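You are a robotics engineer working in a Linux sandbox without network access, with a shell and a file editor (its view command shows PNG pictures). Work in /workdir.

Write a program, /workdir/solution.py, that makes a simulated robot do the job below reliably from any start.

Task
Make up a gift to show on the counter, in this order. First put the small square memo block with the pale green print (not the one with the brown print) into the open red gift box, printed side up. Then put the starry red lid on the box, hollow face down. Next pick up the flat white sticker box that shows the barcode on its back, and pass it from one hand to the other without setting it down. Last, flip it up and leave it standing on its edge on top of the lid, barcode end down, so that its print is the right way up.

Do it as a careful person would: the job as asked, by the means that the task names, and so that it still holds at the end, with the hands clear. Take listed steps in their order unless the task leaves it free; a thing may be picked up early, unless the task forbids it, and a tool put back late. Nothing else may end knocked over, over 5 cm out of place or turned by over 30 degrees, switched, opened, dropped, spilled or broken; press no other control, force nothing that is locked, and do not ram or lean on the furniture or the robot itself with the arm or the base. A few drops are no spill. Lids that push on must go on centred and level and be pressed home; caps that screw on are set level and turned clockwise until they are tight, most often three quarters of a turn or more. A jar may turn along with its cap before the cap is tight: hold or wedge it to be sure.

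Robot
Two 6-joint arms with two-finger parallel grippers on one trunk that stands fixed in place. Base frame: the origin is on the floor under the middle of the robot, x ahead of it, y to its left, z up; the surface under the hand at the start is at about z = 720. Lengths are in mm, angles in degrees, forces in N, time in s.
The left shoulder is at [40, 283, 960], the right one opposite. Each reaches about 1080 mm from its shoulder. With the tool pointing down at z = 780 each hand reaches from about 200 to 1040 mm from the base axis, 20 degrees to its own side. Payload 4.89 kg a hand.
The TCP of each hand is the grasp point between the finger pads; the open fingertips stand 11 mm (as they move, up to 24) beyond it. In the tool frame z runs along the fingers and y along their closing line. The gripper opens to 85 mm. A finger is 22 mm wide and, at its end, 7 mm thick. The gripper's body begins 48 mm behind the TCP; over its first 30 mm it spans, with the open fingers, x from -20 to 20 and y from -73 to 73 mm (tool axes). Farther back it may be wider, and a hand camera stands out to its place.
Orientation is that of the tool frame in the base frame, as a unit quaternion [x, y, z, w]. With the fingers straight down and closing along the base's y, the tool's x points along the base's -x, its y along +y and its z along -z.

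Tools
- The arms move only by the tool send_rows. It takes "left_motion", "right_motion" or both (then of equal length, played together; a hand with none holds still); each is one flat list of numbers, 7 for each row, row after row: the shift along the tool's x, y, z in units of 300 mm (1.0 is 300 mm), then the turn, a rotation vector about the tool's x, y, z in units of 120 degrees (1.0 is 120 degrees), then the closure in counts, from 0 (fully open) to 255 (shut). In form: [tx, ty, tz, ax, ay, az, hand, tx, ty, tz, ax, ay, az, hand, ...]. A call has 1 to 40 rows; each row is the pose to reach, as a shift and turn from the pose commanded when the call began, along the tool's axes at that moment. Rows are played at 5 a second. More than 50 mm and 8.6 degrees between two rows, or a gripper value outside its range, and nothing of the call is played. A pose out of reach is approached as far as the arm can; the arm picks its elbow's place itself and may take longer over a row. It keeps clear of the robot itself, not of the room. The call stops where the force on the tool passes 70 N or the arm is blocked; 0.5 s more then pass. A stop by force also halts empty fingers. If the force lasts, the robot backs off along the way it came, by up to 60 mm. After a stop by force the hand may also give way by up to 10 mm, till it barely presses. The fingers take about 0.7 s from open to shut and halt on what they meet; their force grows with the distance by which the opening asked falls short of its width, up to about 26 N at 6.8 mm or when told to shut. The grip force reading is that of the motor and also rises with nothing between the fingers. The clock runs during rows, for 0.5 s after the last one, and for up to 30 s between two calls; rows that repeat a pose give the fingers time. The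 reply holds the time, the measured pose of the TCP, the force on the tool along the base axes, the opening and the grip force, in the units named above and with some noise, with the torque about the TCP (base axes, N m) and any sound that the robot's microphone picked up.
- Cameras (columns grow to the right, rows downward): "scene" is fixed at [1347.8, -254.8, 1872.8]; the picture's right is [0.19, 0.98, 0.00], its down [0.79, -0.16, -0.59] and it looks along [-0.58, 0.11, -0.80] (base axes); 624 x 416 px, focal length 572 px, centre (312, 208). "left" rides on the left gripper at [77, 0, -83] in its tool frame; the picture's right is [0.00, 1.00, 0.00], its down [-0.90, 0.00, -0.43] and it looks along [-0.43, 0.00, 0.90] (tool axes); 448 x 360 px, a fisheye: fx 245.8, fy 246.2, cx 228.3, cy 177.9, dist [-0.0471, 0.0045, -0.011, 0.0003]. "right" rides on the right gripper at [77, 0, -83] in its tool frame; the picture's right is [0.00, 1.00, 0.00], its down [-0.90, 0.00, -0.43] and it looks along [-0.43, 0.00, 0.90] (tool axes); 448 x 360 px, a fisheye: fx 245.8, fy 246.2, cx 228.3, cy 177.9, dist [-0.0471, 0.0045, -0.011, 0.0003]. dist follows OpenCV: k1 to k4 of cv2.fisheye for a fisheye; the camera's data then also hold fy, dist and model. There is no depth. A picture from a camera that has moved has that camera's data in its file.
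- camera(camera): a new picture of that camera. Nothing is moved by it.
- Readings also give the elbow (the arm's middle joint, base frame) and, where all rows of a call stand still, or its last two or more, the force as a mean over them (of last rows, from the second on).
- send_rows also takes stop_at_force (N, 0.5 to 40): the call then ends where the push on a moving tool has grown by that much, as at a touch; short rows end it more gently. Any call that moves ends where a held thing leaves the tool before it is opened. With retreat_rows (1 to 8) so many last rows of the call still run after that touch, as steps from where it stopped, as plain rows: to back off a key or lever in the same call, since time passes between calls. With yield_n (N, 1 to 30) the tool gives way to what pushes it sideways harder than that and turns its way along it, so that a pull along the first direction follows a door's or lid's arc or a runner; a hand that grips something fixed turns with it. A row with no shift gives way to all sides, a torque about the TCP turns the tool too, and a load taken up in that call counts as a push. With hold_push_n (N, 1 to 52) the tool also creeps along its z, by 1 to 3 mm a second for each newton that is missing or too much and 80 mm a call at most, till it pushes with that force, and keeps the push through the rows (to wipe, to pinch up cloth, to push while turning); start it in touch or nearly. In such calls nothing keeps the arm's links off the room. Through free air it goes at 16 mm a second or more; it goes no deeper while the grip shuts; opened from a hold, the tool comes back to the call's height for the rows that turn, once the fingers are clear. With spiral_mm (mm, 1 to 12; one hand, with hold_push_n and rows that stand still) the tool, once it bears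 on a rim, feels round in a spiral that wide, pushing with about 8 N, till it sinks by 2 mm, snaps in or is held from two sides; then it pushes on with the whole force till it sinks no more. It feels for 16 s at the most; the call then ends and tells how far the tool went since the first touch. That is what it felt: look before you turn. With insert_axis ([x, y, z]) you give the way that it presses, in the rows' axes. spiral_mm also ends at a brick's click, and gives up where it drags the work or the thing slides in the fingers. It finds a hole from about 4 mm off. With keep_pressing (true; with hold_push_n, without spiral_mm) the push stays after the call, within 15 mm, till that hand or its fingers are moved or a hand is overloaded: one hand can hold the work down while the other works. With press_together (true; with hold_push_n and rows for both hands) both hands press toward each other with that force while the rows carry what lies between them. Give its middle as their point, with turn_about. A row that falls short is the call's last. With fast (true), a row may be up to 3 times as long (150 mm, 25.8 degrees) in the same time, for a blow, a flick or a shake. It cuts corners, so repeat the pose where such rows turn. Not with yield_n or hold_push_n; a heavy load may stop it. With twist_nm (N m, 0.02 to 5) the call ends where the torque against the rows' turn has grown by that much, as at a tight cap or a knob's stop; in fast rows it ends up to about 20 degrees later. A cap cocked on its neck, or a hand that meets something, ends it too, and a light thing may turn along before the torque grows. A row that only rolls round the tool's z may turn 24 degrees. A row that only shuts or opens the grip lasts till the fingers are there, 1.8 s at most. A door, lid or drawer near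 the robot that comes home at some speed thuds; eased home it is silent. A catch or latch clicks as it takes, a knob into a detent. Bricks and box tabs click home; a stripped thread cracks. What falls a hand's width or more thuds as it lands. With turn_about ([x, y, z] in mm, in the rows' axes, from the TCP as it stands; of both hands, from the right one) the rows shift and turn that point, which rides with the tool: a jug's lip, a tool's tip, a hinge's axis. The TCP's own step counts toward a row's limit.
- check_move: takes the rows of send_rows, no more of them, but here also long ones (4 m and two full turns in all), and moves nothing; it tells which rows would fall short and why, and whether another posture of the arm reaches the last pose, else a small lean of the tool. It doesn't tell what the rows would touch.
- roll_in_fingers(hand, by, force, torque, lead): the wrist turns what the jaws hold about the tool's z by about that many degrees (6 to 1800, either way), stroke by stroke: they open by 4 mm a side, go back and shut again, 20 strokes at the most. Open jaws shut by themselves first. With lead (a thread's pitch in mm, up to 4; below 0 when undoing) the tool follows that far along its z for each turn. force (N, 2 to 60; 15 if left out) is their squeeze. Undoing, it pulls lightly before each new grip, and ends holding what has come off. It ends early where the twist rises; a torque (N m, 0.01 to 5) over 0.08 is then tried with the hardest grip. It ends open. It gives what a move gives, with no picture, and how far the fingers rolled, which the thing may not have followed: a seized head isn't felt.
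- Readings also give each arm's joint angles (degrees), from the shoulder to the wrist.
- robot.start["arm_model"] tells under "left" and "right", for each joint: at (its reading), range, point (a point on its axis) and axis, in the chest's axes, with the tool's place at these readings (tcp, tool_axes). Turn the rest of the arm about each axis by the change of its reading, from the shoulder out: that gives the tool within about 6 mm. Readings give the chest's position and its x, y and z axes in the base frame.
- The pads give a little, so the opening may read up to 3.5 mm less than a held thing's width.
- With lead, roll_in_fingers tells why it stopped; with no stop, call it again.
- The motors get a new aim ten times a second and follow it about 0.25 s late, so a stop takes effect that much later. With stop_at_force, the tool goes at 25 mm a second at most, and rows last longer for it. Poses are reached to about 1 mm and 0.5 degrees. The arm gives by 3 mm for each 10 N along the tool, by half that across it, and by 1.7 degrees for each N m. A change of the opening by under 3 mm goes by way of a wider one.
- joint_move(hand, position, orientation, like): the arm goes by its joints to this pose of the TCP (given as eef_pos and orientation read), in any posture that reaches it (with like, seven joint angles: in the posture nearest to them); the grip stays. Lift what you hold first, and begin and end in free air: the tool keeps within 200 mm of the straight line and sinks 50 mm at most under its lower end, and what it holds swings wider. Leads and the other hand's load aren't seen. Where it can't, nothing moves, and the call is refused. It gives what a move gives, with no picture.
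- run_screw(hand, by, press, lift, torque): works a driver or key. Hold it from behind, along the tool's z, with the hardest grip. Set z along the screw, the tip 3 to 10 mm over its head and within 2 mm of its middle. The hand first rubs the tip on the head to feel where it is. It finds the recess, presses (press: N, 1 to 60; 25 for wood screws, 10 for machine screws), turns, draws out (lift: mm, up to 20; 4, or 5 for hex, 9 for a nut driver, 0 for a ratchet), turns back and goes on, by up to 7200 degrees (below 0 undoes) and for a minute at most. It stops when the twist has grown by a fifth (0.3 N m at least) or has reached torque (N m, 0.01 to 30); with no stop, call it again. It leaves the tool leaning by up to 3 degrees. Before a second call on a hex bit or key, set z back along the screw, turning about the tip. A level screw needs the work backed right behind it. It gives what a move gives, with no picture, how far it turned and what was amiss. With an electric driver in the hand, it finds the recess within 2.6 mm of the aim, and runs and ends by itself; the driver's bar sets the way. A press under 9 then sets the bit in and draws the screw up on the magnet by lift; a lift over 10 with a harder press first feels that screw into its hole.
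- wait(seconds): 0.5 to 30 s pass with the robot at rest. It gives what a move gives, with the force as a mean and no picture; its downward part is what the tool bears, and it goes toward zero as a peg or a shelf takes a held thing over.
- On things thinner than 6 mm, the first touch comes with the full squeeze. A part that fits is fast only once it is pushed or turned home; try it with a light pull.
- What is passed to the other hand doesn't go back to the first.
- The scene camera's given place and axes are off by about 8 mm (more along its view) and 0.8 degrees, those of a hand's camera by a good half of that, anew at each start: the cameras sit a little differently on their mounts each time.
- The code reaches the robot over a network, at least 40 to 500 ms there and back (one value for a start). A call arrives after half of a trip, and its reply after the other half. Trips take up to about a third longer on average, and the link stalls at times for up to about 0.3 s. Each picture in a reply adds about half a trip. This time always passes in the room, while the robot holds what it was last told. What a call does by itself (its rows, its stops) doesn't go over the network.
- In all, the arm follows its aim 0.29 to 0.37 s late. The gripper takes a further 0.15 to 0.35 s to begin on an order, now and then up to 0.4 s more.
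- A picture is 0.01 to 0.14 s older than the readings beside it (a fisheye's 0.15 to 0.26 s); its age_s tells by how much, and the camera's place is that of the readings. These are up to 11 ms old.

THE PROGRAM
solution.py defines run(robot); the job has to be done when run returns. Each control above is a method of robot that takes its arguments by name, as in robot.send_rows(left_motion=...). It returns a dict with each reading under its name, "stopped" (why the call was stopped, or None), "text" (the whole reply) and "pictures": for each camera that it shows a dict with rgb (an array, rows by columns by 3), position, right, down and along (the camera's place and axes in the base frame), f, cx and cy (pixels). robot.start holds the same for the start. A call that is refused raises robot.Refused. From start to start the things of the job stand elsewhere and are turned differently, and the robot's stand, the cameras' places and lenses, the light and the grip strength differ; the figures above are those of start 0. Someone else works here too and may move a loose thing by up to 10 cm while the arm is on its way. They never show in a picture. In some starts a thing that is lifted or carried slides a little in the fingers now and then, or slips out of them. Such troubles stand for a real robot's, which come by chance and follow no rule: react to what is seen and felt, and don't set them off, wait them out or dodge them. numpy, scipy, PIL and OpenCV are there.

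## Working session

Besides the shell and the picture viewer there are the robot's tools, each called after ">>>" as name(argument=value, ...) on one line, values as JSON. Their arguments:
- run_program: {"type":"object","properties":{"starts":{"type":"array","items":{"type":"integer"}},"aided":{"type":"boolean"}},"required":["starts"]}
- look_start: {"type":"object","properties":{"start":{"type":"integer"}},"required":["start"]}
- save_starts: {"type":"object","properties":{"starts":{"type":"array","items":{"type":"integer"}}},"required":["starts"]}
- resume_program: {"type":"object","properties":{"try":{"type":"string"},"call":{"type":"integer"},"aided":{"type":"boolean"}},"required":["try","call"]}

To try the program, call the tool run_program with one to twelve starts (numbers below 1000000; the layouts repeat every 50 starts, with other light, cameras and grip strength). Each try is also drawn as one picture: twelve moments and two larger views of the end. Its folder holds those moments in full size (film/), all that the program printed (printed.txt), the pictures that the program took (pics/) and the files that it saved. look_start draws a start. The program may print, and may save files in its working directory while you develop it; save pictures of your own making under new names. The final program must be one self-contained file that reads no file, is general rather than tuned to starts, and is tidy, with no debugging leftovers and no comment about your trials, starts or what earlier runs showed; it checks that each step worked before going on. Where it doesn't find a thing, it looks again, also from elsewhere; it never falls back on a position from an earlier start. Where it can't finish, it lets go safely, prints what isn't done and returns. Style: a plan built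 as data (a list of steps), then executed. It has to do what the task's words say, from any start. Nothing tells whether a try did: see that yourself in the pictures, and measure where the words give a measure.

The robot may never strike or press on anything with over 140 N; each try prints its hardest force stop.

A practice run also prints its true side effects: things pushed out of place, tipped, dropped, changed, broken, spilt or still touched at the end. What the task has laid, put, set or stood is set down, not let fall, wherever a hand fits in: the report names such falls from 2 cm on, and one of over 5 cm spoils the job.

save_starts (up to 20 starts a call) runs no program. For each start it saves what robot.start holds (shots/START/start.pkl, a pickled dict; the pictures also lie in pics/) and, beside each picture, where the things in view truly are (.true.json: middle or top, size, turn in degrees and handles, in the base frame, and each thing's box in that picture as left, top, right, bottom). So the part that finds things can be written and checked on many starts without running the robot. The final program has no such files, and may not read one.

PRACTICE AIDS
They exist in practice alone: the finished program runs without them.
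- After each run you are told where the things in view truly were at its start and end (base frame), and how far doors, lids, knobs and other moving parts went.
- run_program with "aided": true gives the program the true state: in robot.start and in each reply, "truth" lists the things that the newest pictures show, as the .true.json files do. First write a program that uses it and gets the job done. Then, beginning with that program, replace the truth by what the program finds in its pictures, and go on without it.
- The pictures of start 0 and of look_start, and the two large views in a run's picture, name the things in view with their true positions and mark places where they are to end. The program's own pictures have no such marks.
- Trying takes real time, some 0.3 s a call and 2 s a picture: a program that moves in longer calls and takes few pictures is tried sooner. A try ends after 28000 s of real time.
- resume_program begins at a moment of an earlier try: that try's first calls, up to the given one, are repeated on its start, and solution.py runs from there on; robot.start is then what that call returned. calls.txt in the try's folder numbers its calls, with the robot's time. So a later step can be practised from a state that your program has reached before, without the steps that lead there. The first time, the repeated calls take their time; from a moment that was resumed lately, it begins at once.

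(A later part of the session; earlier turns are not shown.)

```bash
cd /workdir; cat src/p1_geometry.py src/p2_vision.py
```

```text
"""Makes up a gift on the counter with two arms.

The memo block goes into the gift box, the lid onto the box, and the sticker box is
passed from hand to hand and stood on the lid. The lid and the sticker box are wider
than a jaw: the lid is carried between both hands, and the sticker box is slid over the
counter's edge to be pinched there. Lengths are in mm, angles in degrees, forces in N.
"""
from dataclasses import dataclass, replace
from itertools import product
from typing import Callable

import cv2
import numpy as np
from scipy import ndimage
from scipy.spatial.transform import Rotation

COUNTER = 720.0
MEMO, BOX, LID, GIFT, STICKER = "memo block", "gift box", "lid", "closed box", "sticker box"
RED = (BOX, LID, GIFT)
# A thing's frame lies in its middle, z through its upper face. The sticker box's z goes
# through its back and its x toward the barcode end.
SIZE = {
    MEMO: np.array([70.0, 70.0, 22.0]),
    BOX: np.array([150.0, 110.0, 60.0]),
    LID: np.array([158.0, 118.0, 20.0]),
    GIFT: np.array([158.0, 118.0, 62.0]),
    STICKER: np.array([148.0, 125.0, 18.0]),
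}
WALL = 2.0


class Trouble(Exception):
    """Something did not go as planned; the step may be tried again."""


class Slip(Trouble):
    """The robot felt something leave a hand."""


# ------------------------------------------------------------------------------ poses

X, Y, Z = np.eye(3)
DOWN = np.diag([-1.0, 1.0, -1.0])


def unit(v):
    return v / np.maximum(np.linalg.norm(v, axis=-1, keepdims=True), 1e-9)


def dot(a, b):
    return np.sum(a * b, axis=-1)


def turn(axis, degrees):
    return Rotation.from_rotvec(np.multiply.outer(np.radians(degrees), axis)).as_matrix()


UPRIGHT, OVERTURNED = np.eye(3), turn(X, 180)
ON_EDGE = [turn(axis, degrees) for degrees in (90, -90) for axis in (X, Y)]
RESTS = [UPRIGHT, OVERTURNED, *ON_EDGE]


def pose(position=(0, 0, 0), axes=np.eye(3)):
    position, axes = np.asarray(position, float), np.asarray(axes, float)
    T = np.zeros(np.broadcast_shapes(position.shape[:-1], axes.shape[:-2]) + (4, 4))
    T[..., :3, :3], T[..., :3, 3], T[..., 3, 3] = axes, position, 1.0
    return T


def tool_pose(position, x, z):
    return pose(position, np.stack([x, np.cross(z, x), z], axis=-1))


def lying(name, x, y, yaw, on=COUNTER):
    return pose([x, y, on + SIZE[name][2] / 2], turn(Z, yaw))


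def lies_on_counter(name, T):
    return abs(T[2, 2]) > 0.999 and place(T)[2] < COUNTER + SIZE[name][2] / 2 + 5


def place(T):
    return T[..., :3, 3]


def heading(T):
    return np.degrees(np.arctan2(T[..., 1, 0], T[..., 0, 0]))


def inverse(T):
    return np.linalg.inv(T)


def shifted(T, by):
    return pose(place(T) + by, T[..., :3, :3])


def backed(T, distance):
    return shifted(T, -distance * T[..., :3, 2])


def nudged(T, step):
    """T shifted (mm) and turned (degrees) along its own axes."""
    return T @ pose(step[:3], Rotation.from_rotvec(step[3:], degrees=True).as_matrix())


def carried(T, points):
    return points @ np.swapaxes(T[..., :3, :3], -1, -2) + T[..., None, :3, 3]


def apart(A, B):
    """Distance and angle between two poses."""
    angle = Rotation.from_matrix(A[:3, :3].T @ B[:3, :3]).magnitude()
    return np.linalg.norm(place(A) - place(B)), np.degrees(angle)


def between(A, B, shares):
    vector = Rotation.from_matrix(A[:3, :3].T @ B[:3, :3]).as_rotvec()
    axes = A[:3, :3] @ Rotation.from_rotvec(np.multiply.outer(shares, vector)).as_matrix()
    return pose(place(A) + np.multiply.outer(shares, place(B) - place(A)), axes)


def wrapped(degrees, period=360.0):
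    return (degrees + period / 2) % period - period / 2


# ------------------------------------------------------------------------------- arms

HANDS = ("left", "right")
OTHER = {"left": "right", "right": "left"}
MIRROR = {"left": np.array([1.0, 1.0, 1.0]), "right": np.array([1.0, -1.0, 1.0])}
SHOULDER = np.array([60.0, 420.0, 960.0])
UPPER_ARM, FOREARM, WRIST_SIDE, WRIST_LINK, HAND_LENGTH = 425.0, 392.0, 134.0, 100.0, 242.1
JOINT_LOW = np.array([-160.0, -80.0, 18.0, -55.0, 20.0, -166.0])
JOINT_HIGH = np.array([160.0, 102.0, 154.0, 258.0, 160.0, 166.0])
JAW = 85.0
CAMERA = np.array([77.0, 0.0, -83.0])


def arm_plane(swing):
    """The level directions along the left arm's plane and out of it."""
    c, s = np.cos(swing), np.sin(swing)
    return np.stack([c, -s, 0 * c], axis=-1), np.stack([s, c, 0 * c], axis=-1)


def joints(hand, T):
    """Joint angles for tool poses; out of reach the elbow comes out below zero."""
    m = MIRROR[hand]
    x, z = T[..., :3, 0] * m, T[..., :3, 2] * m
    wrist = place(T) * m - HAND_LENGTH * z - SHOULDER
    radius = np.maximum(np.hypot(wrist[..., 0], wrist[..., 1]), WRIST_SIDE)
    swing = -np.arctan2(wrist[..., 1], wrist[..., 0]) - np.arcsin(WRIST_SIDE / radius)
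    ahead, out = arm_plane(swing)
    link = unit(np.cross(z, out))
    end = wrist - WRIST_LINK * link
    u, h = dot(end, ahead), end[..., 2]
    cosine = (u * u + h * h - UPPER_ARM**2 - FOREARM**2) / (2 * UPPER_ARM * FOREARM)
    elbow = np.arccos(np.clip(cosine, -1, 1))
    lift = np.arctan2(u, h) - np.arctan2(FOREARM * np.sin(elbow), UPPER_ARM + FOREARM * np.cos(elbow))
    pitch = lift + elbow + np.pi / 2 - np.arctan2(dot(link, ahead), link[..., 2])
    pitch = (pitch + 1.3) % (2 * np.pi) - 1.3
    tilt = np.arccos(np.clip(-dot(z, out), -1, 1))
    roll = np.arctan2(dot(x, np.cross(z, link)), -dot(x, link))
    elbow = elbow - np.maximum(cosine - 1, 0)
    return np.degrees(np.stack([swing, lift, elbow, pitch, tilt, roll], axis=-1))


def joint_room(q):
    return np.minimum(q - JOINT_LOW, JOINT_HIGH - q).min(axis=-1)


def arm_frames(hand, q):
    """The tool's pose and balls (x, y, z, radius) that cover the arm."""
    swing, lift, bend, pitch, tilt, roll = np.moveaxis(np.radians(q), -1, 0)
    ahead, out = arm_plane(swing)

    def from_vertical(angle):
        return np.sin(angle)[..., None] * ahead + np.cos(angle)[..., None] * Z

    elbow = SHOULDER + UPPER_ARM * from_vertical(lift)
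    end = elbow + FOREARM * from_vertical(lift + bend)
    link = from_vertical(lift + bend + np.pi / 2 - pitch)
    inner = end - WRIST_SIDE * out
    wrist = inner + WRIST_LINK * link
    z = -np.cos(tilt)[..., None] * out + np.sin(tilt)[..., None] * np.cross(out, link)
    x = -np.cos(roll)[..., None] * link + np.sin(roll)[..., None] * np.cross(z, link)
    limbs = [
        (SHOULDER - 138 * out, elbow - 138 * out, 6, 60),
        (elbow - 170 * out, elbow, 3, 66),
        (elbow, end, 8, 46),
        (end + 15 * out, inner, 4, 46),
        (inner - 20 * link, wrist, 4, 46),
        (wrist - 20 * z, wrist + 70 * z, 3, 46),
    ]
    m = MIRROR[hand]
    centres = np.stack([a + (b - a) * s for a, b, n, _ in limbs for s in np.linspace(0, 1, n)], axis=-2) * m
    radii = np.concatenate([np.full(n, float(r)) for _, _, n, r in limbs])
    return tool_pose((wrist + HAND_LENGTH * z) * m, x * m, z * m), with_radii(centres, radii)


def with_radii(centres, radii):
    return np.concatenate([centres, np.broadcast_to(radii, centres.shape[:-1])[..., None]], axis=-1)


def moved_balls(T, balls):
    return with_radii(carried(T, balls[..., :3]), balls[..., 3])


def fingertip(opening):
    """How far the fingertips stand beyond the TCP."""
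    return np.sqrt(57.15**2 - (opening / 2 - 5.9) ** 2) - 32.85


def gripper_balls(opening):
    h, t = np.asarray(opening) / 2, fingertip(opening)
    finger = [
        (7, h + 3.7, t - 4, 4), (7, h + 3.7, t - 13, 4), (6, h + 7, t - 24, 7), (6, h + 8, t - 37, 8),
        (3, h + 20, t - 52, 12), (13, h - 3, t - 47, 7), (3, h / 2 + 38, -72, 14), (5, 20, -72, 18),
    ]
    balls = [(sx * x, sy * y, z, r) for x, y, z, r in finger for sx in (-1, 1) for sy in (-1, 1)]
    balls += [(0, 0, -105, 40), (0, 0, -140, 42), (-45, 0, -115, 20), (50, 0, -110, 12), (74, 0, -92, 20)]
    return np.moveaxis(np.array([[value + 0 * h for value in ball] for ball in balls]), (0, 1), (-2, -1))


def thing_balls(name):
    """Balls that fill a flat thing."""
    a, b, r = SIZE[name] / 2
    xs, ys = (np.linspace(0.7 * r - s, s - 0.7 * r, int(s // 12) + 1) for s in (a, b))
    return np.array([(x, y, 0, r) for x in xs for y in ys])


GRIPPER, LONG_LINKS = slice(0, 37), slice(37, 54)


def body_balls(hand, q, opening):
    T, arm = arm_frames(hand, q)
    return np.concatenate([moved_balls(T, gripper_balls(opening)), arm], axis=-2)


def room_between(a, b):
    """The least gap between two sets of balls, in units of the gap that they should keep."""
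    p, q = a[..., :3], b[..., :3]
    squares = dot(p, p)[..., :, None] + dot(q, q)[..., None, :] - 2 * p @ np.swapaxes(q, -1, -2)
    radii = a[..., :, None, 3] + b[..., None, :, 3]
    return ((np.sqrt(np.abs(squares)) - radii) / (4 + radii / 4)).min(axis=(-1, -2))


def distance_to_block(points, T, size):
    beyond = np.abs((points - place(T)) @ T[:3, :3]) - np.asarray(size) / 2
    return np.linalg.norm(np.maximum(beyond, 0), axis=-1) + np.minimum(beyond.max(axis=-1), 0)


def distance_to_thing(points, name, T):
    outside = distance_to_block(points, T, SIZE[name])
    if name != BOX:
        return outside
    hollow = distance_to_block(points, shifted(T, Z * (WALL + 100)), SIZE[BOX] + [-2 * WALL, -2 * WALL, 200])
    return np.maximum(outside, -hollow)


# --------------------------------------------------------------------------- pictures

FISHEYE_RIM = 0.97
FLAT = np.array([30.0, 30.0, 0.0, 0.0, 0.0, 20.0])
LOOSE = np.array([20.0, 20.0, 20.0, 12.0, 12.0, 12.0])
MOUNT_SPREAD = np.array([4.0, 4.0, 4.0, 0.5, 0.5, 0.5])


def redness(rgb):
    r, g, b = np.moveaxis(rgb, -1, 0)
    return np.minimum(r - 2 * g + b, 2 * (r - g)) / (r + 15)


def paleness(rgb):
    return rgb[..., 2] / (rgb[..., :2].max(axis=-1) + 8)


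class View:
    """One picture. `mounts` holds each camera's correction, `cover` the balls in its way."""

    def __init__(self, camera, picture, mounts, cover):
        self.camera, self.lens, self.mounts = camera, picture, mounts
        axes = np.stack([picture[k] for k in ("right", "down", "along")], axis=1)
        self.given = pose(picture["position"], Rotation.from_matrix(axes).as_matrix())
        self.rgb = np.asarray(picture["rgb"], np.float32)
        self.redness, self.paleness = redness(self.rgb), paleness(self.rgb)
        self.clear = self.uncovered(cover)

    def frame(self, mount=None):
        return nudged(self.given, self.mounts[self.camera] if mount is None else mount)

    def project(self, points, mount=None):
        """Pixels of points; those outside the lens's field land far off the picture."""
        T, lens = self.frame(mount), self.lens
        p = (points - place(T)) @ T[:3, :3]
        off = np.maximum(np.hypot(p[..., 0], p[..., 1]), 1e-9)
        angle = np.minimum(np.arctan2(off, p[..., 2]), 1.4)
        if lens.get("model") == "fisheye":
            radius = angle * np.polyval([*lens["dist"][::-1], 1.0], np.minimum(angle, 1.1) ** 2)
        else:
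            radius = np.tan(angle)
        scale = [lens["f"], lens.get("fy", lens["f"])]
        return p[..., :2] * (radius / off)[..., None] * scale + [lens["cx"], lens["cy"]]

    def uncovered(self, cover):
        lens, T = self.lens, self.frame()
        mask = np.ones(self.rgb.shape[:2], np.uint8)
        if lens.get("model") == "fisheye":
            rows, columns = np.indices(mask.shape)
            mask[np.hypot(columns - lens["cx"], rows - lens["cy"]) > FISHEYE_RIM * lens["f"] * 0.95] = 0
        rays = cover[:, :3] - place(T)
        ranges = np.linalg.norm(rays, axis=1)
        for pixel, ray, far, radius in zip(self.project(cover[:, :3]), rays, ranges, cover[:, 3]):
            if far > radius + 15 and ray @ T[:3, 2] > 0.3 * far:
                size = lens["f"] * np.arcsin(min((radius + 3) / far, 0.9)) + 2
                cv2.circle(mask, (int(pixel[0]), int(pixel[1])), int(size), 0, -1)
        mask[:2] = mask[-2:] = mask[:, :2] = mask[:, -2:] = 0
        return cv2.morphologyEx(mask, cv2.MORPH_OPEN, np.ones((11, 11), np.uint8)).astype(np.float32)

    @staticmethod
    def read(image, pixels):
        """The image's values at a two-dimensional array of pixels."""
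        return cv2.remap(image, pixels.astype(np.float32), None, cv2.INTER_LINEAR)


# ------------------------------------------------------------------ fitting the things


@dataclass
class Edges:
    """Points on a thing's edges (in its own frame) and where a picture shows them."""

    view: View
    points: np.ndarray
    normals: np.ndarray
    pixels: np.ndarray
    directions: np.ndarray
    sought: int

    def errors(self, T, mount=None):
        return dot(self.view.project(carried(T, self.points), mount) - self.pixels, self.normals)


def outline(name, eye, whole):
    """Points and directions along the thing's silhouette, or else its broad face's border."""
    half = SIZE[name] / 2
    points, directions = [np.zeros((0, 3))], [np.zeros((0, 3))]
    for along, first, second in ((0, 1, 2), (1, 0, 2), (2, 0, 1)):
        for s1, s2 in product((-1, 1), repeat=2):
            seen1, seen2 = s1 * eye[first] > half[first], s2 * eye[second] > half[second]
            if (seen1 != seen2) if whole else (seen2 and along != 2):
                p = np.zeros((int(half[along] // 3), 3))
                p[:, along] = np.linspace(5 - half[along], half[along] - 5, len(p))
                p[:, first], p[:, second] = s1 * half[first], s2 * half[second]
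                if name == GIFT:
                    p[p[:, 2] < half[2] - SIZE[LID][2], :2] *= SIZE[BOX][:2] / SIZE[LID][:2]
                points.append(p)
                directions.append(np.tile(np.eye(3)[along], (len(p), 1)))
    return np.concatenate(points), np.concatenate(directions)


def find_edges(view, name, T, reach):
    """Seeks the thing's edges within `reach` pixels of where the pose T puts them."""
    red = name in RED
    white = not red and T[2, 2] > 0.7
    points, directions = outline(name, carried(inverse(T), place(view.frame())[None])[0], not white)
    if not len(points):
        return Edges(view, points, np.zeros((0, 2)), np.zeros((0, 2)), directions, 0)
    pixels = view.project(carried(T, points))
    normals = unit(view.project(carried(T, points + directions)) - pixels)[:, ::-1] * [1, -1]
    inward = points * [0.9, 0.9, 1.0 if white else 0.9]
    normals *= np.sign(dot(normals, pixels - view.project(carried(T, inward))))[:, None]
    offsets = np.arange(-reach - 3, reach + 3.1, 0.5)
    lines = pixels[:, None] + offsets[:, None] * normals[:, None]
    visible = view.read(view.clear, lines).min(axis=1) > 0.99
    colours = view.read(view.rgb, lines)
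    steps = (colours[:, :-2] - colours[:, 2:])[:, 3:-3]
    fall, fitting = np.linalg.norm(steps, axis=-1), True
    if red:
        tone = view.read(view.redness, lines)
        inner, outer = tone[:, :-8], tone[:, 8:]
        fitting = (inner > 0.03) & (outer < np.minimum(inner - 0.06, 0.16))
        visible &= outer.min(axis=1) < 0.16
    elif white:
        fitting = (view.read(view.paleness, lines)[:, :-8] > 0.68) & (colours[:, :-8, 2] > 72)
        fall = steps[..., 2]
    offsets = offsets[4:-4]
    merit = np.where(fitting & (np.abs(offsets) <= reach), fall, 0) / (1 + (offsets / (1.5 * reach)) ** 2)
    best = np.clip(merit.argmax(axis=1), 2, len(offsets) - 3)
    rows = np.arange(len(best))
    window = best[:, None] + np.arange(-2, 3)
    weights = np.maximum(fall[rows[:, None], window] - 0.4 * fall[rows, best][:, None], 0) + 1e-9
    shift = (weights * offsets[window]).sum(axis=1) / weights.sum(axis=1)
    good = visible & (merit[rows, best] > 6.5)
    found = pixels + shift[:, None] * normals
    return Edges(view, points[good], normals[good], found[good], directions[good], int(visible.sum()))


def robust_fit(errors, spread, scale):
    """The parameters, each about `spread` from zero, that make errors(parameters) small."""
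    x, free = np.zeros(len(spread)), np.flatnonzero(spread)
    e = errors(x)
    slopes = np.stack([(errors(0.01 * np.eye(len(x))[i]) - e) / 0.01 for i in free], axis=1)
    for _ in range(6):
        weights = 1 / (1 + (e / scale) ** 2)
        prior = 1 / spread[free] ** 2
        normal = slopes.T @ (slopes * weights[:, None]) + np.diag(prior)
        x[free] -= np.linalg.solve(normal, slopes.T @ (weights * e) + prior * x[free])
        e = errors(x)
    return x


@dataclass
class Fit:
    """A pose and how the pictures bear it out.

    Of the outline's points that are in sight (`sought`), the share `support` lies on an
    edge; `firmness` counts these along whichever of its two main directions has fewer.
    """

    pose: np.ndarray
    support: float
    firmness: int
    sought: int

    @property
    def sure(self):
        return self.support > 0.68 and self.firmness >= 8

    @property
    def refuted(self):
        return self.support < 0.5 and self.sought > 25


def judge(views, name, T):
    slacks = [np.hypot(1.1, view.lens["f"] / np.linalg.norm(place(T) - place(view.frame()))) for view in views]
    edges = [find_edges(view, name, T, round(slack) + 2) for view, slack in zip(views, slacks)]
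    held = np.concatenate([e.directions[np.abs(e.errors(T)) < slack] for e, slack in zip(edges, slacks)])
    sought = sum(e.sought for e in edges)
    return Fit(T, len(held) / max(sought, 1), int(held.sum(axis=0)[:2].min()), sought)


def freedom(T):
    """How a thing at rest may be off its pose: along level ground, or any way if it leans."""
    up = np.abs(T[2, :3])
    return np.concatenate([30.0 * (up < 0.5), 20.0 * (up > 0.5)]) if up.max() > 0.9999 else LOOSE


def fit_thing(views, name, T, spread, reaches=(9, 5, 3, 2)):
    for reach in reaches:
        edges = [find_edges(view, name, T, reach) for view in views]

        def errors(step):
            return np.concatenate([e.errors(nudged(T, step)) for e in edges])

        T = nudged(T, robust_fit(errors, spread, reach / 4))
    return judge(views, name, T)


def calibrate(views, things, cameras, reaches):
    """Adjusts the cameras' mounts and the things' poses till all pictures agree."""
    mounts, names = views[0].mounts, list(things)
    spread = np.concatenate([np.tile(MOUNT_SPREAD, len(cameras)), np.tile(FLAT, len(names)), [1.0, 1.0]])
    for reach in reaches:
        edges = [(name, find_edges(view, name, things[name], reach)) for name in names for view in views]

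        def unpack(x):
            blocks = x[:-2].reshape(-1, 6)
            return ({c: mounts[c] + b for c, b in zip(cameras, blocks)},
                    {n: nudged(things[n], b) for n, b in zip(names, blocks[len(cameras):])})

        def errors(x):
            new_mounts, poses = unpack(x)
            bleed = {name: x[-1 if name in RED else -2] for name in names}
            drift = [new_mounts[c] / MOUNT_SPREAD for c in cameras]
            return np.concatenate(
                [e.errors(poses[n], new_mounts.get(e.view.camera)) + bleed[n] for n, e in edges] + drift)

        new_mounts, poses = unpack(robust_fit(errors, spread, reach / 4))
        mounts.update(new_mounts)
        things.update(poses)


# ------------------------------------------------------------------ finding the things

CELL = 4.0
AREA = (440.0, 1200.0, -700.0, 560.0)


def plan_grid(area, z, cell=CELL):
    x, y = np.meshgrid(np.arange(area[0], area[1], cell), np.arange(area[2], area[3], cell), indexing="ij")
    return np.stack([x, y, np.full_like(x, z)], axis=-1)


def plan_view(views, grid, image_of):
    """The mean of the pictures as they fall on a level grid, and where any of them does."""
    total, weight = 0.0, 1e-6
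    for view in views:
        pixels = view.project(grid)
        nearness = (400 / np.linalg.norm(grid - place(view.frame()), axis=-1)) ** 2
        share = view.read(view.clear, pixels) * nearness
        total, weight = total + share * view.read(image_of(view), pixels), weight + share
    return (total / weight).astype(np.float32), (weight > 0.02).astype(np.float32)


def oblong(size, yaw, grow):
    reach = int((np.hypot(*size[:2]) / 2 + 16) / CELL)
    cells = np.moveaxis(np.mgrid[-reach:reach + 1, -reach:reach + 1], 0, -1) * CELL
    beyond = (np.abs(cells @ turn(Z, yaw)[:2, :2]) - size[:2] / 2 - grow).max(axis=-1)
    return np.clip(0.5 - beyond / CELL, 0, 1).astype(np.float32)


@dataclass
class Bed:
    """Where a thing may rest: an area of a plane, and the thing's axes in that plane's frame."""

    ground: np.ndarray
    area: tuple
    rest: np.ndarray


OPEN_COUNTER = Bed(pose(COUNTER * Z), AREA, UPRIGHT)


def bed_under(name, T, reach=250.0):
    rest = max(RESTS, key=lambda rest: rest[2] @ T[2, :3])
    ground = backed(T @ pose(axes=rest.T), np.abs(rest[2]) @ SIZE[name] / 2)
    return Bed(ground, (-reach, reach, -reach, reach), rest)


def beds_after_fall(name, others):
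    """Every way in which a thing may have landed: on the counter, on another thing or against it."""
    near = (-170.0, 170.0, -170.0, 170.0)
    beds = [replace(OPEN_COUNTER, rest=rest) for rest in RESTS[:4]]
    for other, T in others.items():
        height = place(T)[2] + SIZE[other][2] / 2 - COUNTER
        top = pose([*place(T)[:2], COUNTER + height], turn(Z, heading(T)))
        beds += [Bed(top, near, rest) for rest in RESTS[:4]]
        for side, slope, rest in product(range(0, 360, 90), (15, 27, 40, 55, 72), RESTS[:2]):
            if 0.4 < height / np.sin(np.radians(slope)) / SIZE[name][0] < 1.15:
                out = turn(Z, side) @ X
                beds.append(Bed(top @ pose(out * SIZE[other] / 2, turn(Z, side) @ turn(Y, slope)), near, rest))
    return beds


def rough_places(views, name, bed, count=5):
    """Scores and poses where an oblong of the thing's size and colour stands out on the bed."""
    size = np.abs(bed.rest) @ SIZE[name]
    grid = plan_grid(bed.area, size[2])
    plan, seen = plan_view(views, carried(bed.ground, grid), lambda view: (
        np.clip((view.redness - 0.02) * 7, 0, 1) if name in RED
        else np.clip((view.paleness - 0.6) * 3, 0, 1) * np.clip(view.rgb[..., 2] / 100 - 0.3, 0, 1)))

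    def mean(kernel):
        shown, total = (cv2.filter2D(m, -1, kernel, borderType=cv2.BORDER_CONSTANT) for m in (seen, plan * seen))
        return total / np.maximum(shown, 0.6 * kernel.sum() + 0.01)

    yaws = np.arange(0, 90 if size[0] == size[1] else 180, 5)
    scores = np.stack([mean(oblong(size, yaw, -1) - oblong(size, yaw, -17))
                       - mean(oblong(size, yaw, 12) - oblong(size, yaw, 2))
                       + 0.3 * mean(oblong(size, yaw, -17)) for yaw in yaws])
    best, found = scores.max(axis=0), []
    while len(found) < count and best.max() > 0.2:
        i, j = np.unravel_index(best.argmax(), best.shape)
        axes = turn(Z, yaws[scores[:, i, j].argmax()]) @ bed.rest
        found.append((best[i, j], bed.ground @ pose(grid[i, j] * [1, 1, 0.5], axes)))
        best[np.linalg.norm(grid - grid[i, j], axis=-1) < 0.7 * SIZE[name][1]] = 0
    return found


def faces_of(views, name, T, margin=5):
    """The face on T's z axis, a pixel to the mm, from the sharpest pictures that show it."""
    a, b, c = SIZE[name] / 2
    grid, faces = plan_grid((margin - a, a - margin, margin - b, b - margin), c, 1.0), []
    for view in views:
        eye = carried(inverse(T), place(view.frame())[None])[0]
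        pixels = view.project(carried(T, grid))
        shown = view.read(view.clear, pixels) > 0.99
        if shown.mean() > 0.7 and unit(eye)[2] > 0.25:
            face = view.read(view.rgb, pixels)
            face[~shown] = np.median(face[shown], axis=0)
            faces.append((shown.mean() ** 4 * view.lens["f"] ** 2 * eye[2] / np.linalg.norm(eye) ** 3, face))
    return [face for _, face in sorted(faces, key=lambda pair: -pair[0])[:3]]
```

```bash
cd /workdir; cat src/p3_scene.py src/p4_arms.py src/p5_work.py
```

```text
def against_paper(face):
    return face / np.maximum(cv2.morphologyEx(face, cv2.MORPH_CLOSE, np.ones((25, 25), np.uint8)), 1)


def starriness(views, name, T):
    """The share of a lid's top that small bright spots take."""
    spots = [cv2.morphologyEx(face[..., 1], cv2.MORPH_TOPHAT, np.ones((21, 21), np.uint8)) > 35
             for face in faces_of(views, name, T, margin=14)]
    return max([0.0] + [mask.mean() for mask in spots])


def darkest_ink(views, T):
    """How dark the darkest print on a memo block's top is, and how far toward brown."""
    inks = [(1.0, 1.0, 1.0)]
    for face in faces_of(views, MEMO, T):
        tones = against_paper(face).reshape(-1, 3)
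        inks.append(tones[np.argsort(tones[:, :2].sum(axis=1))[:40]].mean(axis=0))
    r, g, _ = np.mean(inks, axis=0)
    return 1 - g, (r - g) / (1.01 - g)


def barcode_ahead(views, T):
    """Above zero if the sticker box's barcode lies toward T's x, below if the other way."""
    ahead = behind = 0.0
    for face in faces_of(views, STICKER, T):
        ink = 1 - against_paper(face[..., 1])
        ahead, behind = ahead + ink[107:127, 63:103].mean(), behind + ink[::-1, ::-1][107:127, 63:103].mean()
    return (ahead - behind) / (ahead + behind + 0.04)


def blue_band_ahead(views, T):
    """As barcode_ahead for the sticker box's front, whose blue band lies at that end; else zero."""
    fronts = [face for face in faces_of(views, STICKER, T) if 0.1 < (redness(face) > 0.15).mean() < 0.5]
    return sum(paleness(face[-28:]).mean() - paleness(face[:28]).mean() for face in fronts) / max(len(fronts), 1)


def as_printed(views, name, T):
    """T turned to agree with the thing's print, or None if the print is not that thing's."""
    if name in RED:
        return T if name == BOX or starriness(views, name, T) > 0.07 else None
    sides = sorted([T, T @ pose(axes=OVERTURNED)], key=lambda side: -side[2, 2])
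    for side, behind in (sides, sides[::-1]):
        if name == MEMO:
            darkness, brownness = darkest_ink(views, side)
            if darkness > 0.03:
                return side if brownness < 0.07 else None
            continue
        for facing, ahead in ((behind, blue_band_ahead(views, side)), (side, barcode_ahead(views, side))):
            if abs(ahead) > 0.15:
                return facing @ pose(axes=turn(Z, 180 * (ahead < 0)))
    blank = name == MEMO and T[2, 2] < 0.7 and [side for side in sides[::-1] if not faces_of(views, MEMO, side)]
    return blank[0] if blank else None


def counter_edge(views):
    """The counter's near edge: its x on the base's y = 0 line and its slope."""
    grid = plan_grid((380, 760, -450, 350), COUNTER, 2.0)
    bright, seen = plan_view(views, grid, lambda v: np.log(v.rgb[..., 0] + 20))
    step = np.clip(bright[4:] - bright[:-4], -0.3, 0.3) * seen[4:] * seen[:-4]
    ys = grid[0, :, 1]
    best = (-np.inf, 0.0, 0.0)
    for slope in np.tan(np.radians(np.arange(-12, 12.1, 0.5))):
        rows = np.arange(len(step))[:, None] + slope * ys / 2
        lines = ndimage.map_coordinates(step, [rows, np.indices(rows.shape)[1]], order=1).mean(axis=1)
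        lines = ndimage.gaussian_filter1d(lines, 1.0)
        best = max(best, (lines.max(), grid[lines.argmax() + 2, 0, 0], slope))
    if best[0] < 0.08:
        raise Trouble("the counter's edge is not seen")
    return pose([best[1], 0, COUNTER], turn(Z, -np.degrees(np.arctan(best[2]))))


# ------------------------------------------------------------------------- the clutter


def spread_by(mask, pixels):
    return cv2.dilate(mask.astype(np.uint8), np.ones((pixels, pixels), np.uint8)) > 0


def open_ground(view, things, edge):
    """For each pixel, the height down to which its ray is known to be free."""
    r, g, b = np.moveaxis(view.rgb, -1, 0)
    wooden = (r > 0.9 * g) & (b < 0.96 * g) & (g > 40) & (view.redness < 0.12) & (view.clear > 0)
    shade = 125 * np.log(cv2.GaussianBlur(view.rgb, (0, 0), 0.8) + 30)
    slopes = [np.int16(cv2.Sobel(shade, -1, *order)) for order in ((1, 0), (0, 1))]
    smooth = wooden & ~spread_by(cv2.Canny(*slopes, 20, 50, L2gradient=True), 3)
    patches, count = ndimage.label(ndimage.binary_opening(smooth, np.ones((3, 3))))
    cells = view.read(patches.astype(np.float32), np.round(view.project(plan_grid(AREA, COUNTER, 8.0))))
    areas = np.bincount(cells.astype(int).ravel(), minlength=count + 1) * 8.0**2
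    bare = spread_by((areas > 180.0**2)[patches] & (patches > 0), 5)

    floor = np.zeros(np.add(bare.shape, 2), bool)
    pixels = np.round(view.project(carried(edge, plan_grid((-500, 10, -900, 900), 0, 3.0)))).astype(int)
    floor[tuple(np.clip(pixels[..., ::-1] + 1, 0, np.add(bare.shape, 1)).T)] = True
    bare |= spread_by(floor[1:-1, 1:-1], 5) & wooden

    ground = np.where(bare, COUNTER, np.inf).astype(np.float32)
    for name, T in things.items():
        rim = carried(T, np.array(list(product((-0.53, 0, 0.53), repeat=3))) * SIZE[name])
        mask = cv2.fillConvexPoly(np.zeros_like(view.clear), cv2.convexHull(np.int32(view.project(rim))), 1)
        inside = mask * view.clear > 0
        ground[inside] = np.minimum(ground[inside], rim[:, 2].max())
    return cv2.morphologyEx(ground, cv2.MORPH_OPEN, np.ones((5, 5), np.uint8))


class Clutter:
    """Whatever else stands on the counter: the space through which no picture sees it bare."""

    EXTENT = (440.0, 1200.0, -780.0, 780.0)
    VOXEL = 7.0
    HEIGHT = 290.0
    OVERHANG = 0.2

    def __init__(self, views, things, edge):
        grounds = [open_ground(view, things, edge) for view in views]

        def free_rays(grid):
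            return sum(cv2.remap(ground, np.float32(view.project(grid)), None, cv2.INTER_NEAREST,
                                 borderValue=np.inf) <= grid[..., 2] for view, ground in zip(views, grounds))

        base = plan_grid(self.EXTENT, COUNTER + 10, self.VOXEL)
        rays = sum(view.read(view.clear, view.project(base)) for view in views)
        feet = (free_rays(base) <= 0.25 * rays) & (carried(inverse(edge), base)[..., 0] > 0)
        for name, T in things.items():
            feet &= (np.abs(carried(inverse(T), base)[..., :2]) > SIZE[name][:2] / 2 + 8).any(axis=-1)
        feet = ndimage.binary_opening(feet, np.ones((3, 3)))
        aside = ndimage.distance_transform_edt(~feet) * self.VOXEL
        layers = [feet] + [(free_rays(base + Z * rise) == 0) & (aside <= self.OVERHANG * rise)
                           for rise in np.arange(self.VOXEL, self.HEIGHT, self.VOXEL)]
        full = np.stack(layers + [np.zeros_like(feet)] * 12, axis=-1)
        labels, _ = ndimage.label(full)
        full &= np.isin(labels, labels[..., 0])
        self.origin = base[0, 0]
        self.field = self.VOXEL * np.float32(np.where(
            full, 0.5 - ndimage.distance_transform_edt(full), ndimage.distance_transform_edt(~full) - 0.5))

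    def distance(self, points):
        index = (points - self.origin) / self.VOXEL
        inside = np.clip(index, 0, np.array(self.field.shape) - 1)
        distance = ndimage.map_coordinates(self.field, np.moveaxis(inside, -1, 0), order=1)
        return np.where(distance > 0, np.hypot(distance, self.VOXEL * np.linalg.norm(index - inside, axis=-1)), distance)


# ------------------------------------------------------------------------------ motion

CAMERAS = (*HANDS, "scene")
MOST_ROWS = 40
FINE = np.linspace(0, 1, 600)


def paced(paths, mm, degrees):
    """Rows along finely sampled paths, at most `mm` and `degrees` apart, easing in and out."""
    strides = []
    for path in paths.values():
        turns = Rotation.from_matrix(np.swapaxes(path[:-1, :3, :3], 1, 2) @ path[1:, :3, :3]).magnitude()
        strides += [np.linalg.norm(np.diff(place(path), axis=0), axis=1) / mm, np.degrees(turns) / degrees]
    progress = np.concatenate([[0], np.cumsum(np.max(strides, axis=0) + 1e-9)])
    rows = np.arange(1, int(progress[-1]) + 4)
    reached = np.cumsum(np.minimum(np.minimum(rows, rows[::-1]), 3))
    picks = np.searchsorted(progress, progress[-1] * reached / reached[-1]).clip(0, len(progress) - 1)
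    return {hand: path[picks] for hand, path in paths.items()}


class Arms:
    """The robot's arms and cameras, driven in the base frame."""

    def __init__(self, robot):
        self.robot, self.reading = robot, robot.start
        self.asked = dict.fromkeys(HANDS, JAW)
        self.mounts = {camera: np.zeros(6) for camera in CAMERAS}

    def tool(self, hand):
        axes = Rotation.from_quat(self.reading[f"{hand}_orientation"]).as_matrix()
        return pose(self.reading[f"{hand}_eef_pos"], axes)

    def opening(self, hand):
        return float(np.clip(self.reading[f"{hand}_gripper_width"], 0, JAW))

    def force(self, hand):
        return np.array(self.reading.get(f"{hand}_mean force", self.reading[f"{hand}_contact_force"]))

    def wrench(self, about):
        """The force on both tools together, and its moment (N mm) about a point."""
        self.reading = self.robot.wait(seconds=0.6)
        moments = [1000 * np.array(self.reading[f"{hand}_moment"])
                   + np.cross(place(self.tool(hand)) - about, self.force(hand)) for hand in HANDS]
        return np.concatenate([sum(self.force(hand) for hand in HANDS), sum(moments)])

    def balls(self, hand):
        return body_balls(hand, joints(hand, self.tool(hand)), self.opening(hand))

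    def play(self, paths, **options):
        """Plays rows of tool poses. Tells whether they ended at the touch that was asked for."""
        bases = {hand: self.tool(hand) for hand in paths}
        for first in range(0, len(next(iter(paths.values()))), MOST_ROWS):
            motions = {}
            for hand, path in paths.items():
                part = path[first:first + MOST_ROWS]
                steps = inverse(bases[hand]) @ part
                turns = Rotation.from_matrix(steps[:, :3, :3]).as_rotvec(degrees=True)
                closure = np.full(len(part), round(3 * (JAW - self.asked[hand])))
                motions[f"{hand}_motion"] = np.column_stack([place(steps) / 300, turns / 120, closure]).ravel().tolist()
                bases[hand] = part[-1]
            self.reading = self.robot.send_rows(**motions, **options)
            reason = self.reading["stopped"]
            if reason and "stop_at_force" in options and "as was asked" in reason:
                return True
            if reason:
                raise (Slip if "left the tool" in reason else Trouble)(reason)
        return False

    def move(self, goals, mm=40.0, degrees=7.5, **options):
        """Moves in straight lines, `mm` a row at most."""
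        paths = {hand: between(self.tool(hand), goal, FINE) for hand, goal in goals.items()}
        return self.play(paced(paths, mm, degrees), **options)

    def move_off(self, goals, mm):
        """Moves empty hands off something that they touch."""
        try:
            self.move(goals, mm)
        except Slip:
            self.move(goals, mm)

    def stay(self, hands, rows, **options):
        self.play({hand: np.repeat(self.tool(hand)[None], rows, axis=0) for hand in hands}, **options)

    def grip(self, hand, opening):
        self.asked[hand] = opening
        self.stay([hand], 1)

    def look(self, cameras, cover=()):
        """New pictures; `cover` is what else but the arms may be in the way."""
        self.reading = self.robot.wait(seconds=0.5)
        cover = np.concatenate([self.balls(hand) for hand in HANDS] + list(cover))
        return [View(camera, self.robot.camera(camera=camera)["pictures"][camera], self.mounts, cover)
                for camera in cameras]


# ---------------------------------------------------------------------------- planning

NEVER = 100.0
SHUN = 3.0
ARM_WOBBLE = 14.0
TRUNK = (pose([45, 0, 770]), [250, 1080, 70]), (pose([0, 0, 700]), [160, 160, 1400])
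PARKED = {hand: pose(MIRROR[hand] * [430, 400, 1080], DOWN) for hand in HANDS}
# Where the left hand looks from (x, y, z, turn, lean); the right hand mirrors it.
SURVEY = [
    (560, 230, 1130, 0, 15), (780, 480, 1140, 0, 10), (800, 160, 1100, 0, 10),
    (740, 170, 1100, 80, 0), (720, 330, 1120, -70, 10), (790, 200, 1070, -150, 0),
]


def strain_of(room):
    """Zero where there is room enough (one or more), NEVER where there is none."""
    return np.clip(1 - room, 0, 2) ** 2 + NEVER * (room < 0)


class Scene:
    """Where everything is, and how tight a place or a posture would be.

    `shunned` holds the tool poses at which a hand has met trouble during the present step.
    """

    def __init__(self, things, edge, clutter):
        self.things, self.edge, self.clutter = things, edge, clutter
        self.shunned = {hand: [] for hand in HANDS}

    def crowding(self, balls, without=()):
        centres, radii = balls[..., :3], balls[..., 3]
        blocks = (nudged(self.edge, [500, 0, -500, 0, 0, 0]), [1000, 3000, 1000]), *TRUNK
        distances = [distance_to_block(centres, *block) for block in blocks]
        wobble = ARM_WOBBLE * (radii > 30)
        distances += [distance_to_thing(centres, name, T) - wobble
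                      for name, T in self.things.items() if name not in without]
        room = ((np.min(distances, axis=0) - radii) / (1 + radii / 2)).min(axis=-1)
        gap = (self.clutter.distance(centres) - radii - wobble / 2).min(axis=-1)
        return strain_of(room) + 2 * np.maximum(1 - gap / 20, 0) ** 2

    def strain(self, hand, T, opening, without=(), beside=None):
        """How near tool poses bring the arm to its limits, the room and the balls `beside` it."""
        q = joints(hand, T)
        strain = strain_of(joint_room(q) / 12)
        for spot in self.shunned[hand]:
            strain += SHUN * np.exp(-np.sum(((T - spot) / [0.4, 0.4, 0.4, 70]) ** 2, axis=(-1, -2)))
        able = strain < NEVER
        balls = body_balls(hand, q[able], np.broadcast_to(opening, able.shape)[able])
        extra = self.crowding(balls, without) + strain_of(room_between(balls[:, GRIPPER], balls[:, LONG_LINKS]))
        if beside is not None:
            extra += strain_of(room_between(balls, beside))
        strain[able] += extra
        return strain

    def snugness(self, name, T):
        """The crowding of a thing itself, a little above these poses."""
        return self.crowding(moved_balls(shifted(T, 8 * Z), thing_balls(name)), [name])


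def path_by_joints(hand, A, B, shares):
    start, end = joints(hand, A), joints(hand, B)
    return arm_frames(hand, start + np.multiply.outer(shares, end - start))[0]


def route_through(hand, ways, by_joints, shares):
    legs = [between(A, B, shares) for A, B in zip(ways, ways[1:])]
    if by_joints:
        legs[1:-1] = [path_by_joints(hand, A, B, shares) for A, B in zip(ways[1:-2], ways[2:-1])]
    return np.concatenate(legs)


def search(views, name, beds, others, strict=True):
    """The thing's pose on one of the beds, or None."""
    def taken(T):
        return any(other != name and {name, other} <= {*RED} and apart(T, at)[0] < 50 for other, at in others.items())

    guesses = sorted((guess for bed in beds for guess in rough_places(views, name, bed)), key=lambda pair: -pair[0])
    fits = [fit_thing(views, name, T, freedom(T)) for _, T in guesses[:5 + len(beds) // 2] if not taken(T)]
    fits = sorted((fit for fit in fits if fit.sure or not strict), key=lambda fit: -fit.support)
    return next((T for T in (as_printed(views, name, fit.pose) for fit in fits) if T is not None), None)


def make_out(views, overview):
    """Finds the things, calibrates the cameras on them and returns the scene."""
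    for strict, names in ((False, (LID, BOX, STICKER)), (True, (LID, BOX, STICKER, MEMO))):
        things = {}
        for name in names:
            T = search(views, name, [OPEN_COUNTER], things, strict)
            if T is not None:
                things[name] = T
            elif strict:
                raise Trouble(f"the {name} is not found")
        if things:
            calibrate(views, things, HANDS, (3, 2) if strict else (9, 5, 3, 2))
    calibrate(views + overview, things, ["scene"], (16, 9, 5, 3, 2))
    edge = counter_edge(views)
    return Scene(things, edge, Clutter(views + overview, things, edge))
```

```bash
cd /workdir; cat src/p6_moves.py
```

```text
# ------------------------------------------------------------------------------- holds

FINGER_WIDTH, FINGER_THICKNESS = 22.0, 7.0
RISE = 75.0
LID_GAP = 8.0
PINCH_OPENING, PINCH_APPROACH = 44.0, 65.0
WALL_OPENING = 28.0
OVER_EDGE = 21.0


@dataclass
class Holds:
    """Ways to hold a thing: for each hand in it, tool poses in the thing's frame and openings.

    `faults` is what speaks against each way, wherever the thing is.
    """

    name: str
    grips: dict
    openings: dict
    faults: np.ndarray

    @classmethod
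    def of(cls, name, ways, faults=0.0):
        """From a list of {hand: (grip, opening)}."""
        grips, openings = ({hand: np.array([way[hand][i] for way in ways]) for hand in ways[0]} for i in (0, 1))
        return cls(name, grips, openings, np.zeros(len(ways)) + faults)

    def __getitem__(self, which):
        grips, openings = ({hand: part[hand][which] for hand in part} for part in (self.grips, self.openings))
        return Holds(self.name, grips, openings, self.faults[which])

    def way(self, index):
        return {hand: (self.grips[hand][index], self.openings[hand][index]) for hand in self.grips}

    def strain(self, scene, poses):
        """The strain of each hold (rows) with the thing at each of the poses (columns)."""
        tools = {hand: poses @ grips[:, None] for hand, grips in self.grips.items()}
        strain = sum(scene.strain(hand, T, self.openings[hand][:, None], [self.name]) for hand, T in tools.items())
        if len(tools) == 2:
            rows, columns = np.nonzero(strain < NEVER)
            both = [body_balls(hand, joints(hand, T[rows, columns]), self.openings[hand][rows])
                    for hand, T in tools.items()]
            strain[rows, columns] += strain_of(room_between(*both))
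        return strain + self.faults[:, None]

    def lifting_strain(self, scene, poses):
        return np.maximum(self.strain(scene, poses), self.strain(scene, shifted(poses, RISE * Z)))

    def backed(self, hand, distance):
        return replace(self, grips={**self.grips, hand: backed(self.grips[hand], distance)})


def tip_corners(axes, opening):
    """The fingertips' outer corners, from the TCP."""
    return np.array([(x * FINGER_WIDTH / 2, y * (opening / 2 + FINGER_THICKNESS), fingertip(opening))
                     for x, y in product((-1, 1), repeat=2)]) @ axes.T


def memo_holds(hand):
    """Grips on two sides of the memo block, the tool leaning about the line of closing."""
    ways, faults = [], []
    for side, lean in product(range(0, 360, 90), range(-180, 180, 12)):
        axes = turn(Z, side) @ turn(Y, lean) @ DOWN
        inward = np.sign(axes[2, 2])
        depth = SIZE[MEMO][2] / 2 - 4 - (inward * tip_corners(axes, SIZE[MEMO][0])[:, 2]).max()
        ways.append({hand: (pose(-8 * axes[:, 2] * [1, 1, 0] + inward * depth * Z, axes), SIZE[MEMO][0] + 10)})
        faults.append((wrapped(lean, 180) / 100) ** 2)
    return Holds.of(MEMO, ways, faults)


def top_holds(name, T, hand):
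    """Both fingertips set on the middle of the upper face of a thing at T."""
    opening, ways = min(60.0, SIZE[name][1] - 30), []
    face = pose(axes=UPRIGHT if T[2, 2] > 0 else OVERTURNED)
    for side, lean in product(range(0, 360, 15), (0, -15, 15, -30, 30)):
        axes = turn(Z, side) @ turn(Y, lean) @ DOWN
        tips = tip_corners(axes, opening)
        touch = tips[tips[:, 2] < tips[:, 2].min() + 0.5].mean(axis=0)
        ways.append({hand: (face @ pose(Z * SIZE[name][2] / 2 - touch, axes), opening)})
    return Holds.of(name, ways)


def wall_holds(hand):
    """Pinches on the open box's walls, from above."""
    ways = []
    for side, flip, lean in product(range(0, 360, 90), (90, -90), (0, -20, 20)):
        out = turn(Z, side) @ X
        position = out * (np.abs(out) @ SIZE[BOX] - WALL) / 2 + Z * (SIZE[BOX][2] / 2 + 4)
        ways.append({hand: (pose(position, turn(Z, side + flip) @ turn(Y, lean) @ DOWN), WALL_OPENING)})
    return Holds.of(BOX, ways)


def lid_grip(side, lean, tilt, roll, opening):
    """Fingertips just off the middle of a wall, the tool leaning outward and tilting along it."""
    axes = turn(X, tilt) @ turn(Y, lean) @ turn(Z, roll) @ DOWN
    tips = tip_corners(axes, opening)
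    touch = tips[tips[:, 0] < tips[:, 0].min() + 0.5].mean(axis=0)
    wall = np.abs(turn(Z, side) @ X) @ SIZE[LID] / 2
    height = max(3 - SIZE[LID][2] / 2 - tips[:, 2].min(), -touch[2])
    return pose(axes=turn(Z, side)) @ pose([wall + LID_GAP - touch[0], -touch[1], height], axes), opening


def lid_holds():
    """One hand bears on a wall with open fingers, the other opposite it with open or shut ones."""
    broad = [(lean, 0, 0, JAW) for lean in (26, 18, 34)]
    narrow = [(14, tilt, roll, 0.0) for tilt in (-15, 15, -30, 30, -45, 45) for roll in (-90, 90)]
    ways, faults = [], []
    for left, right in (*product(broad, broad), *product(broad, narrow), *product(narrow, broad)):
        for side in range(0, 360, 90):
            ways.append({"left": lid_grip(side, *left), "right": lid_grip(side + 180, *right)})
            faults.append(0.4 * (left in narrow or right in narrow) + 0.02 * (left != right))
    return Holds.of(LID, ways, faults)


def sticker_holds(hand):
    """Pinches round the sticker box's rim, the tool lying in its plane."""
    ways = []
    for side, along, slant, flip in product(range(0, 360, 90), (0, -21, 21, -42, 42), range(-45, 46, 15), (-1, 1)):
        out = turn(Z, side) @ X
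        z = turn(Z, slant) @ -out
        position = out * (np.abs(out) @ SIZE[STICKER] / 2 - (15 if side % 180 == 0 else 9)) + along * np.cross(Z, out)
        ways.append({hand: (tool_pose(position, flip * np.cross(Z, z), z), PINCH_OPENING)})
    return Holds.of(STICKER, ways)


# ------------------------------------------------------------------------------ places


def free_spots(scene, name, rests=(UPRIGHT,)):
    """Poses spread over the open counter where the thing could be set down."""
    count = 120 + 40 * len(rests)
    shares = np.outer(np.arange(1, 6 * count), [0.8191725, 0.6710436, 0.5497005]) % 1
    rests = np.resize(rests, (len(shares), 3, 3))
    positions = shares * [260, 700, 0] + [SIZE[name][0] * 0.6 + 15, -420, 0] + np.outer(
        np.abs(rests[:, 2]) @ SIZE[name] / 2, Z)
    spots = scene.edge @ pose(positions, turn(Z, 360 * shares[:, 2]) @ rests)
    padded = moved_balls(shifted(spots, 25 * Z), thing_balls(name) + [0, 0, 0, 8])
    return spots[scene.crowding(padded, [name]) < 0.3][:count]


def spots_at_edge(scene):
    """Poses of the sticker box in which it stands out over the counter's edge."""
    return np.array([scene.edge @ pose([OVER_EDGE, aside, SIZE[STICKER][2] / 2], turn(Z, yaw) @ rest)
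                     for aside, yaw, rest in product(range(-400, 401, 50), range(0, 360, 30), RESTS[:2])])


def places_in_box(scene):
    """Poses of the memo block on the box's floor."""
    floor = WALL + SIZE[MEMO][2] / 2 - SIZE[BOX][2] / 2
    return np.array([scene.things[BOX] @ pose([0, aside, floor], turn(Z, side + skew))
                     for aside, skew, side in product((0, -7, 7), (0, -10, 10), range(0, 360, 90))])


LID_ON_BOX = pose([0, 0, (SIZE[BOX][2] - SIZE[LID][2]) / 2 + WALL])


def seats_on(box):
    return box @ LID_ON_BOX @ pose(axes=turn(Z, np.array([0, 180])))


def stands_on_lid(scene):
    """Poses of the sticker box on its barcode end on the lid, and how far across the lid each is."""
    yaws = np.arange(0, 360, 15)
    poses = scene.things[GIFT] @ pose([0, 0, (SIZE[GIFT][2] + SIZE[STICKER][0]) / 2], turn(Z, yaws) @ turn(Y, 90))
    return poses, 1.5 * np.cos(np.radians(yaws)) ** 8


def well_inside(scene, name, poses):
    return carried(inverse(scene.edge), place(poses))[:, 0] > SIZE[name][0] / 2


def ring(radii):
    return np.array([turn(Z, angle) @ X * radius for radius, angle in product(radii, range(0, 360, 30))])


def slid(scene, name, offsets):
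    """The thing's poses after sliding by these offsets, and how tight the way there is."""
    T = scene.things[name]
    sweep = shifted(T, np.multiply.outer(np.linspace(0.1, 1, 10), offsets))
    return sweep[-1], np.maximum(scene.snugness(name, sweep).max(axis=0) - scene.snugness(name, T), 0)


# -------------------------------------------------------------- choosing the next move

AGAIN = 3.0
TOO_TIGHT = 40.0


@dataclass
class Move:
    """Take a thing with one of the holds and bring it to the target."""

    strain: float
    kind: str
    holds: Holds
    index: int
    target: np.ndarray


def best_moves(table, kind, holds, targets, count=1):
    cells = zip(*np.unravel_index(np.argsort(table, axis=None, kind="stable")[:count], table.shape))
    return [Move(table[row, column], kind, holds, row, targets[column]) for row, column in cells]


def slides(scene, name, targets, faults):
    """For each hand, the best way to draw the thing over the counter to one of the targets."""
    start, moves = scene.things[name], []
    order = np.argsort(faults)[:8]
    targets, faults = targets[order], faults[order]
    for hand in HANDS:
        holds = top_holds(name, start, hand)
        tools = start @ holds.grips[hand]
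        askew = (tools[:, :3, 1] @ unit(place(targets) - place(start)).T) ** 2 + (1 + tools[:, 2:3, 2])
        table = holds.lifting_strain(scene, start[None]) + holds.lifting_strain(scene, targets) + 2 * askew + faults
        moves += best_moves(table, "slide", holds, targets)
    return moves


def slides_off(scene, name):
    """Ways to draw a thing that leans or lies on another onto the open counter."""
    T, offsets = scene.things[name], ring((80, 120, 160))
    if abs(T[2, 2]) < 0.25:
        return []
    flat = shifted(lying(name, *place(T)[:2], heading(T)), offsets)
    uphill = -np.sign(T[2, 2]) * unit(offsets) @ T[:3, 2]
    faults = scene.snugness(name, flat) + NEVER * ~well_inside(scene, name, flat) + 4 * (1 + uphill)
    return slides(scene, name, shifted(T, offsets), faults + np.linalg.norm(offsets, axis=1) / 150 + AGAIN)


def ways_to(scene, holds, goals, faults=0.0):
    """Moves toward the goals: straight there, to a spot to change hold at, or a slide first."""
    name, start = holds.name, scene.things[holds.name]
    firsts = holds.lifting_strain(scene, start[None])
    ends = holds.lifting_strain(scene, goals) + faults
    moves = best_moves(firsts + ends, "put", holds, goals, 12)
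    if moves[0].strain < AGAIN / 2:
        return moves
    takers, finishers = (np.argsort(strains.min(axis=1), kind="stable")[:24] for strains in (firsts, ends))
    last = ends.min(axis=1, keepdims=True)

    spots = free_spots(scene, name, RESTS if name == MEMO and start[2, 2] < 0.9 else [UPRIGHT])
    onward = (holds[finishers].lifting_strain(scene, spots) + last[finishers]).min(axis=0)
    onward = np.minimum(onward, last.min() + AGAIN * (5 - spots[:, 2, 2]))
    detour = sum(np.linalg.norm(place(spots) - place(T), axis=-1) for T in (start, goals[0])) / 500
    table = firsts[takers] + holds[takers].lifting_strain(scene, spots) + onward + detour + AGAIN
    moves += best_moves(table, "shift", holds[takers], spots, 12)
    if not lies_on_counter(name, start):
        return moves + [replace(move, strain=move.strain + 4 * AGAIN) for move in slides_off(scene, name)]

    offsets = ring((40, 80, 130))
    targets, tight = slid(scene, name, offsets)
    onward = (holds.lifting_strain(scene, targets) + np.minimum(last, last.min() + AGAIN + 1)).min(axis=0)
    faults = onward + tight + NEVER * ~well_inside(scene, name, targets) + np.linalg.norm(offsets, axis=1) / 300
    return moves + slides(scene, name, targets, faults + AGAIN + 2 * AGAIN * (start[2, 2] < 0))


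def box_nudges(scene, holds):
    """For each hand, the best small shift of the box to where the lid's holds have more room."""
    box, moves = scene.things[BOX], []
    targets = np.array([lying(BOX, *(place(box) + turn(Z, angle) @ X * 38)[:2], heading(box) + twist)
                        for angle, twist in product(range(0, 360, 45), (-20, 0, 20))])
    takes = holds.lifting_strain(scene, scene.things[LID][None])
    takes = np.minimum(takes, takes.min() + AGAIN + 1)
    faults = []
    for target in targets:
        after = Scene({**scene.things, BOX: target}, scene.edge, scene.clutter)
        balls = moved_balls(shifted(target, -15 * Z), thing_balls(LID))
        faults.append((takes + holds.lifting_strain(after, seats_on(target))).min() + scene.crowding(balls, [BOX]))
    faults = faults + NEVER * ~well_inside(scene, BOX, targets) + AGAIN / 2
    for hand in HANDS:
        walls = wall_holds(hand)
        table = walls.lifting_strain(scene, box[None]) + walls.lifting_strain(scene, targets) + faults
        moves += best_moves(table, "nudge", walls, targets)
    return moves


def easiest(moves, what):
    move = min(moves, key=lambda move: move.strain, default=None)
    if move is None or move.strain > TOO_TIGHT:
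        raise Trouble(f"no way to {what}")
    return move
```

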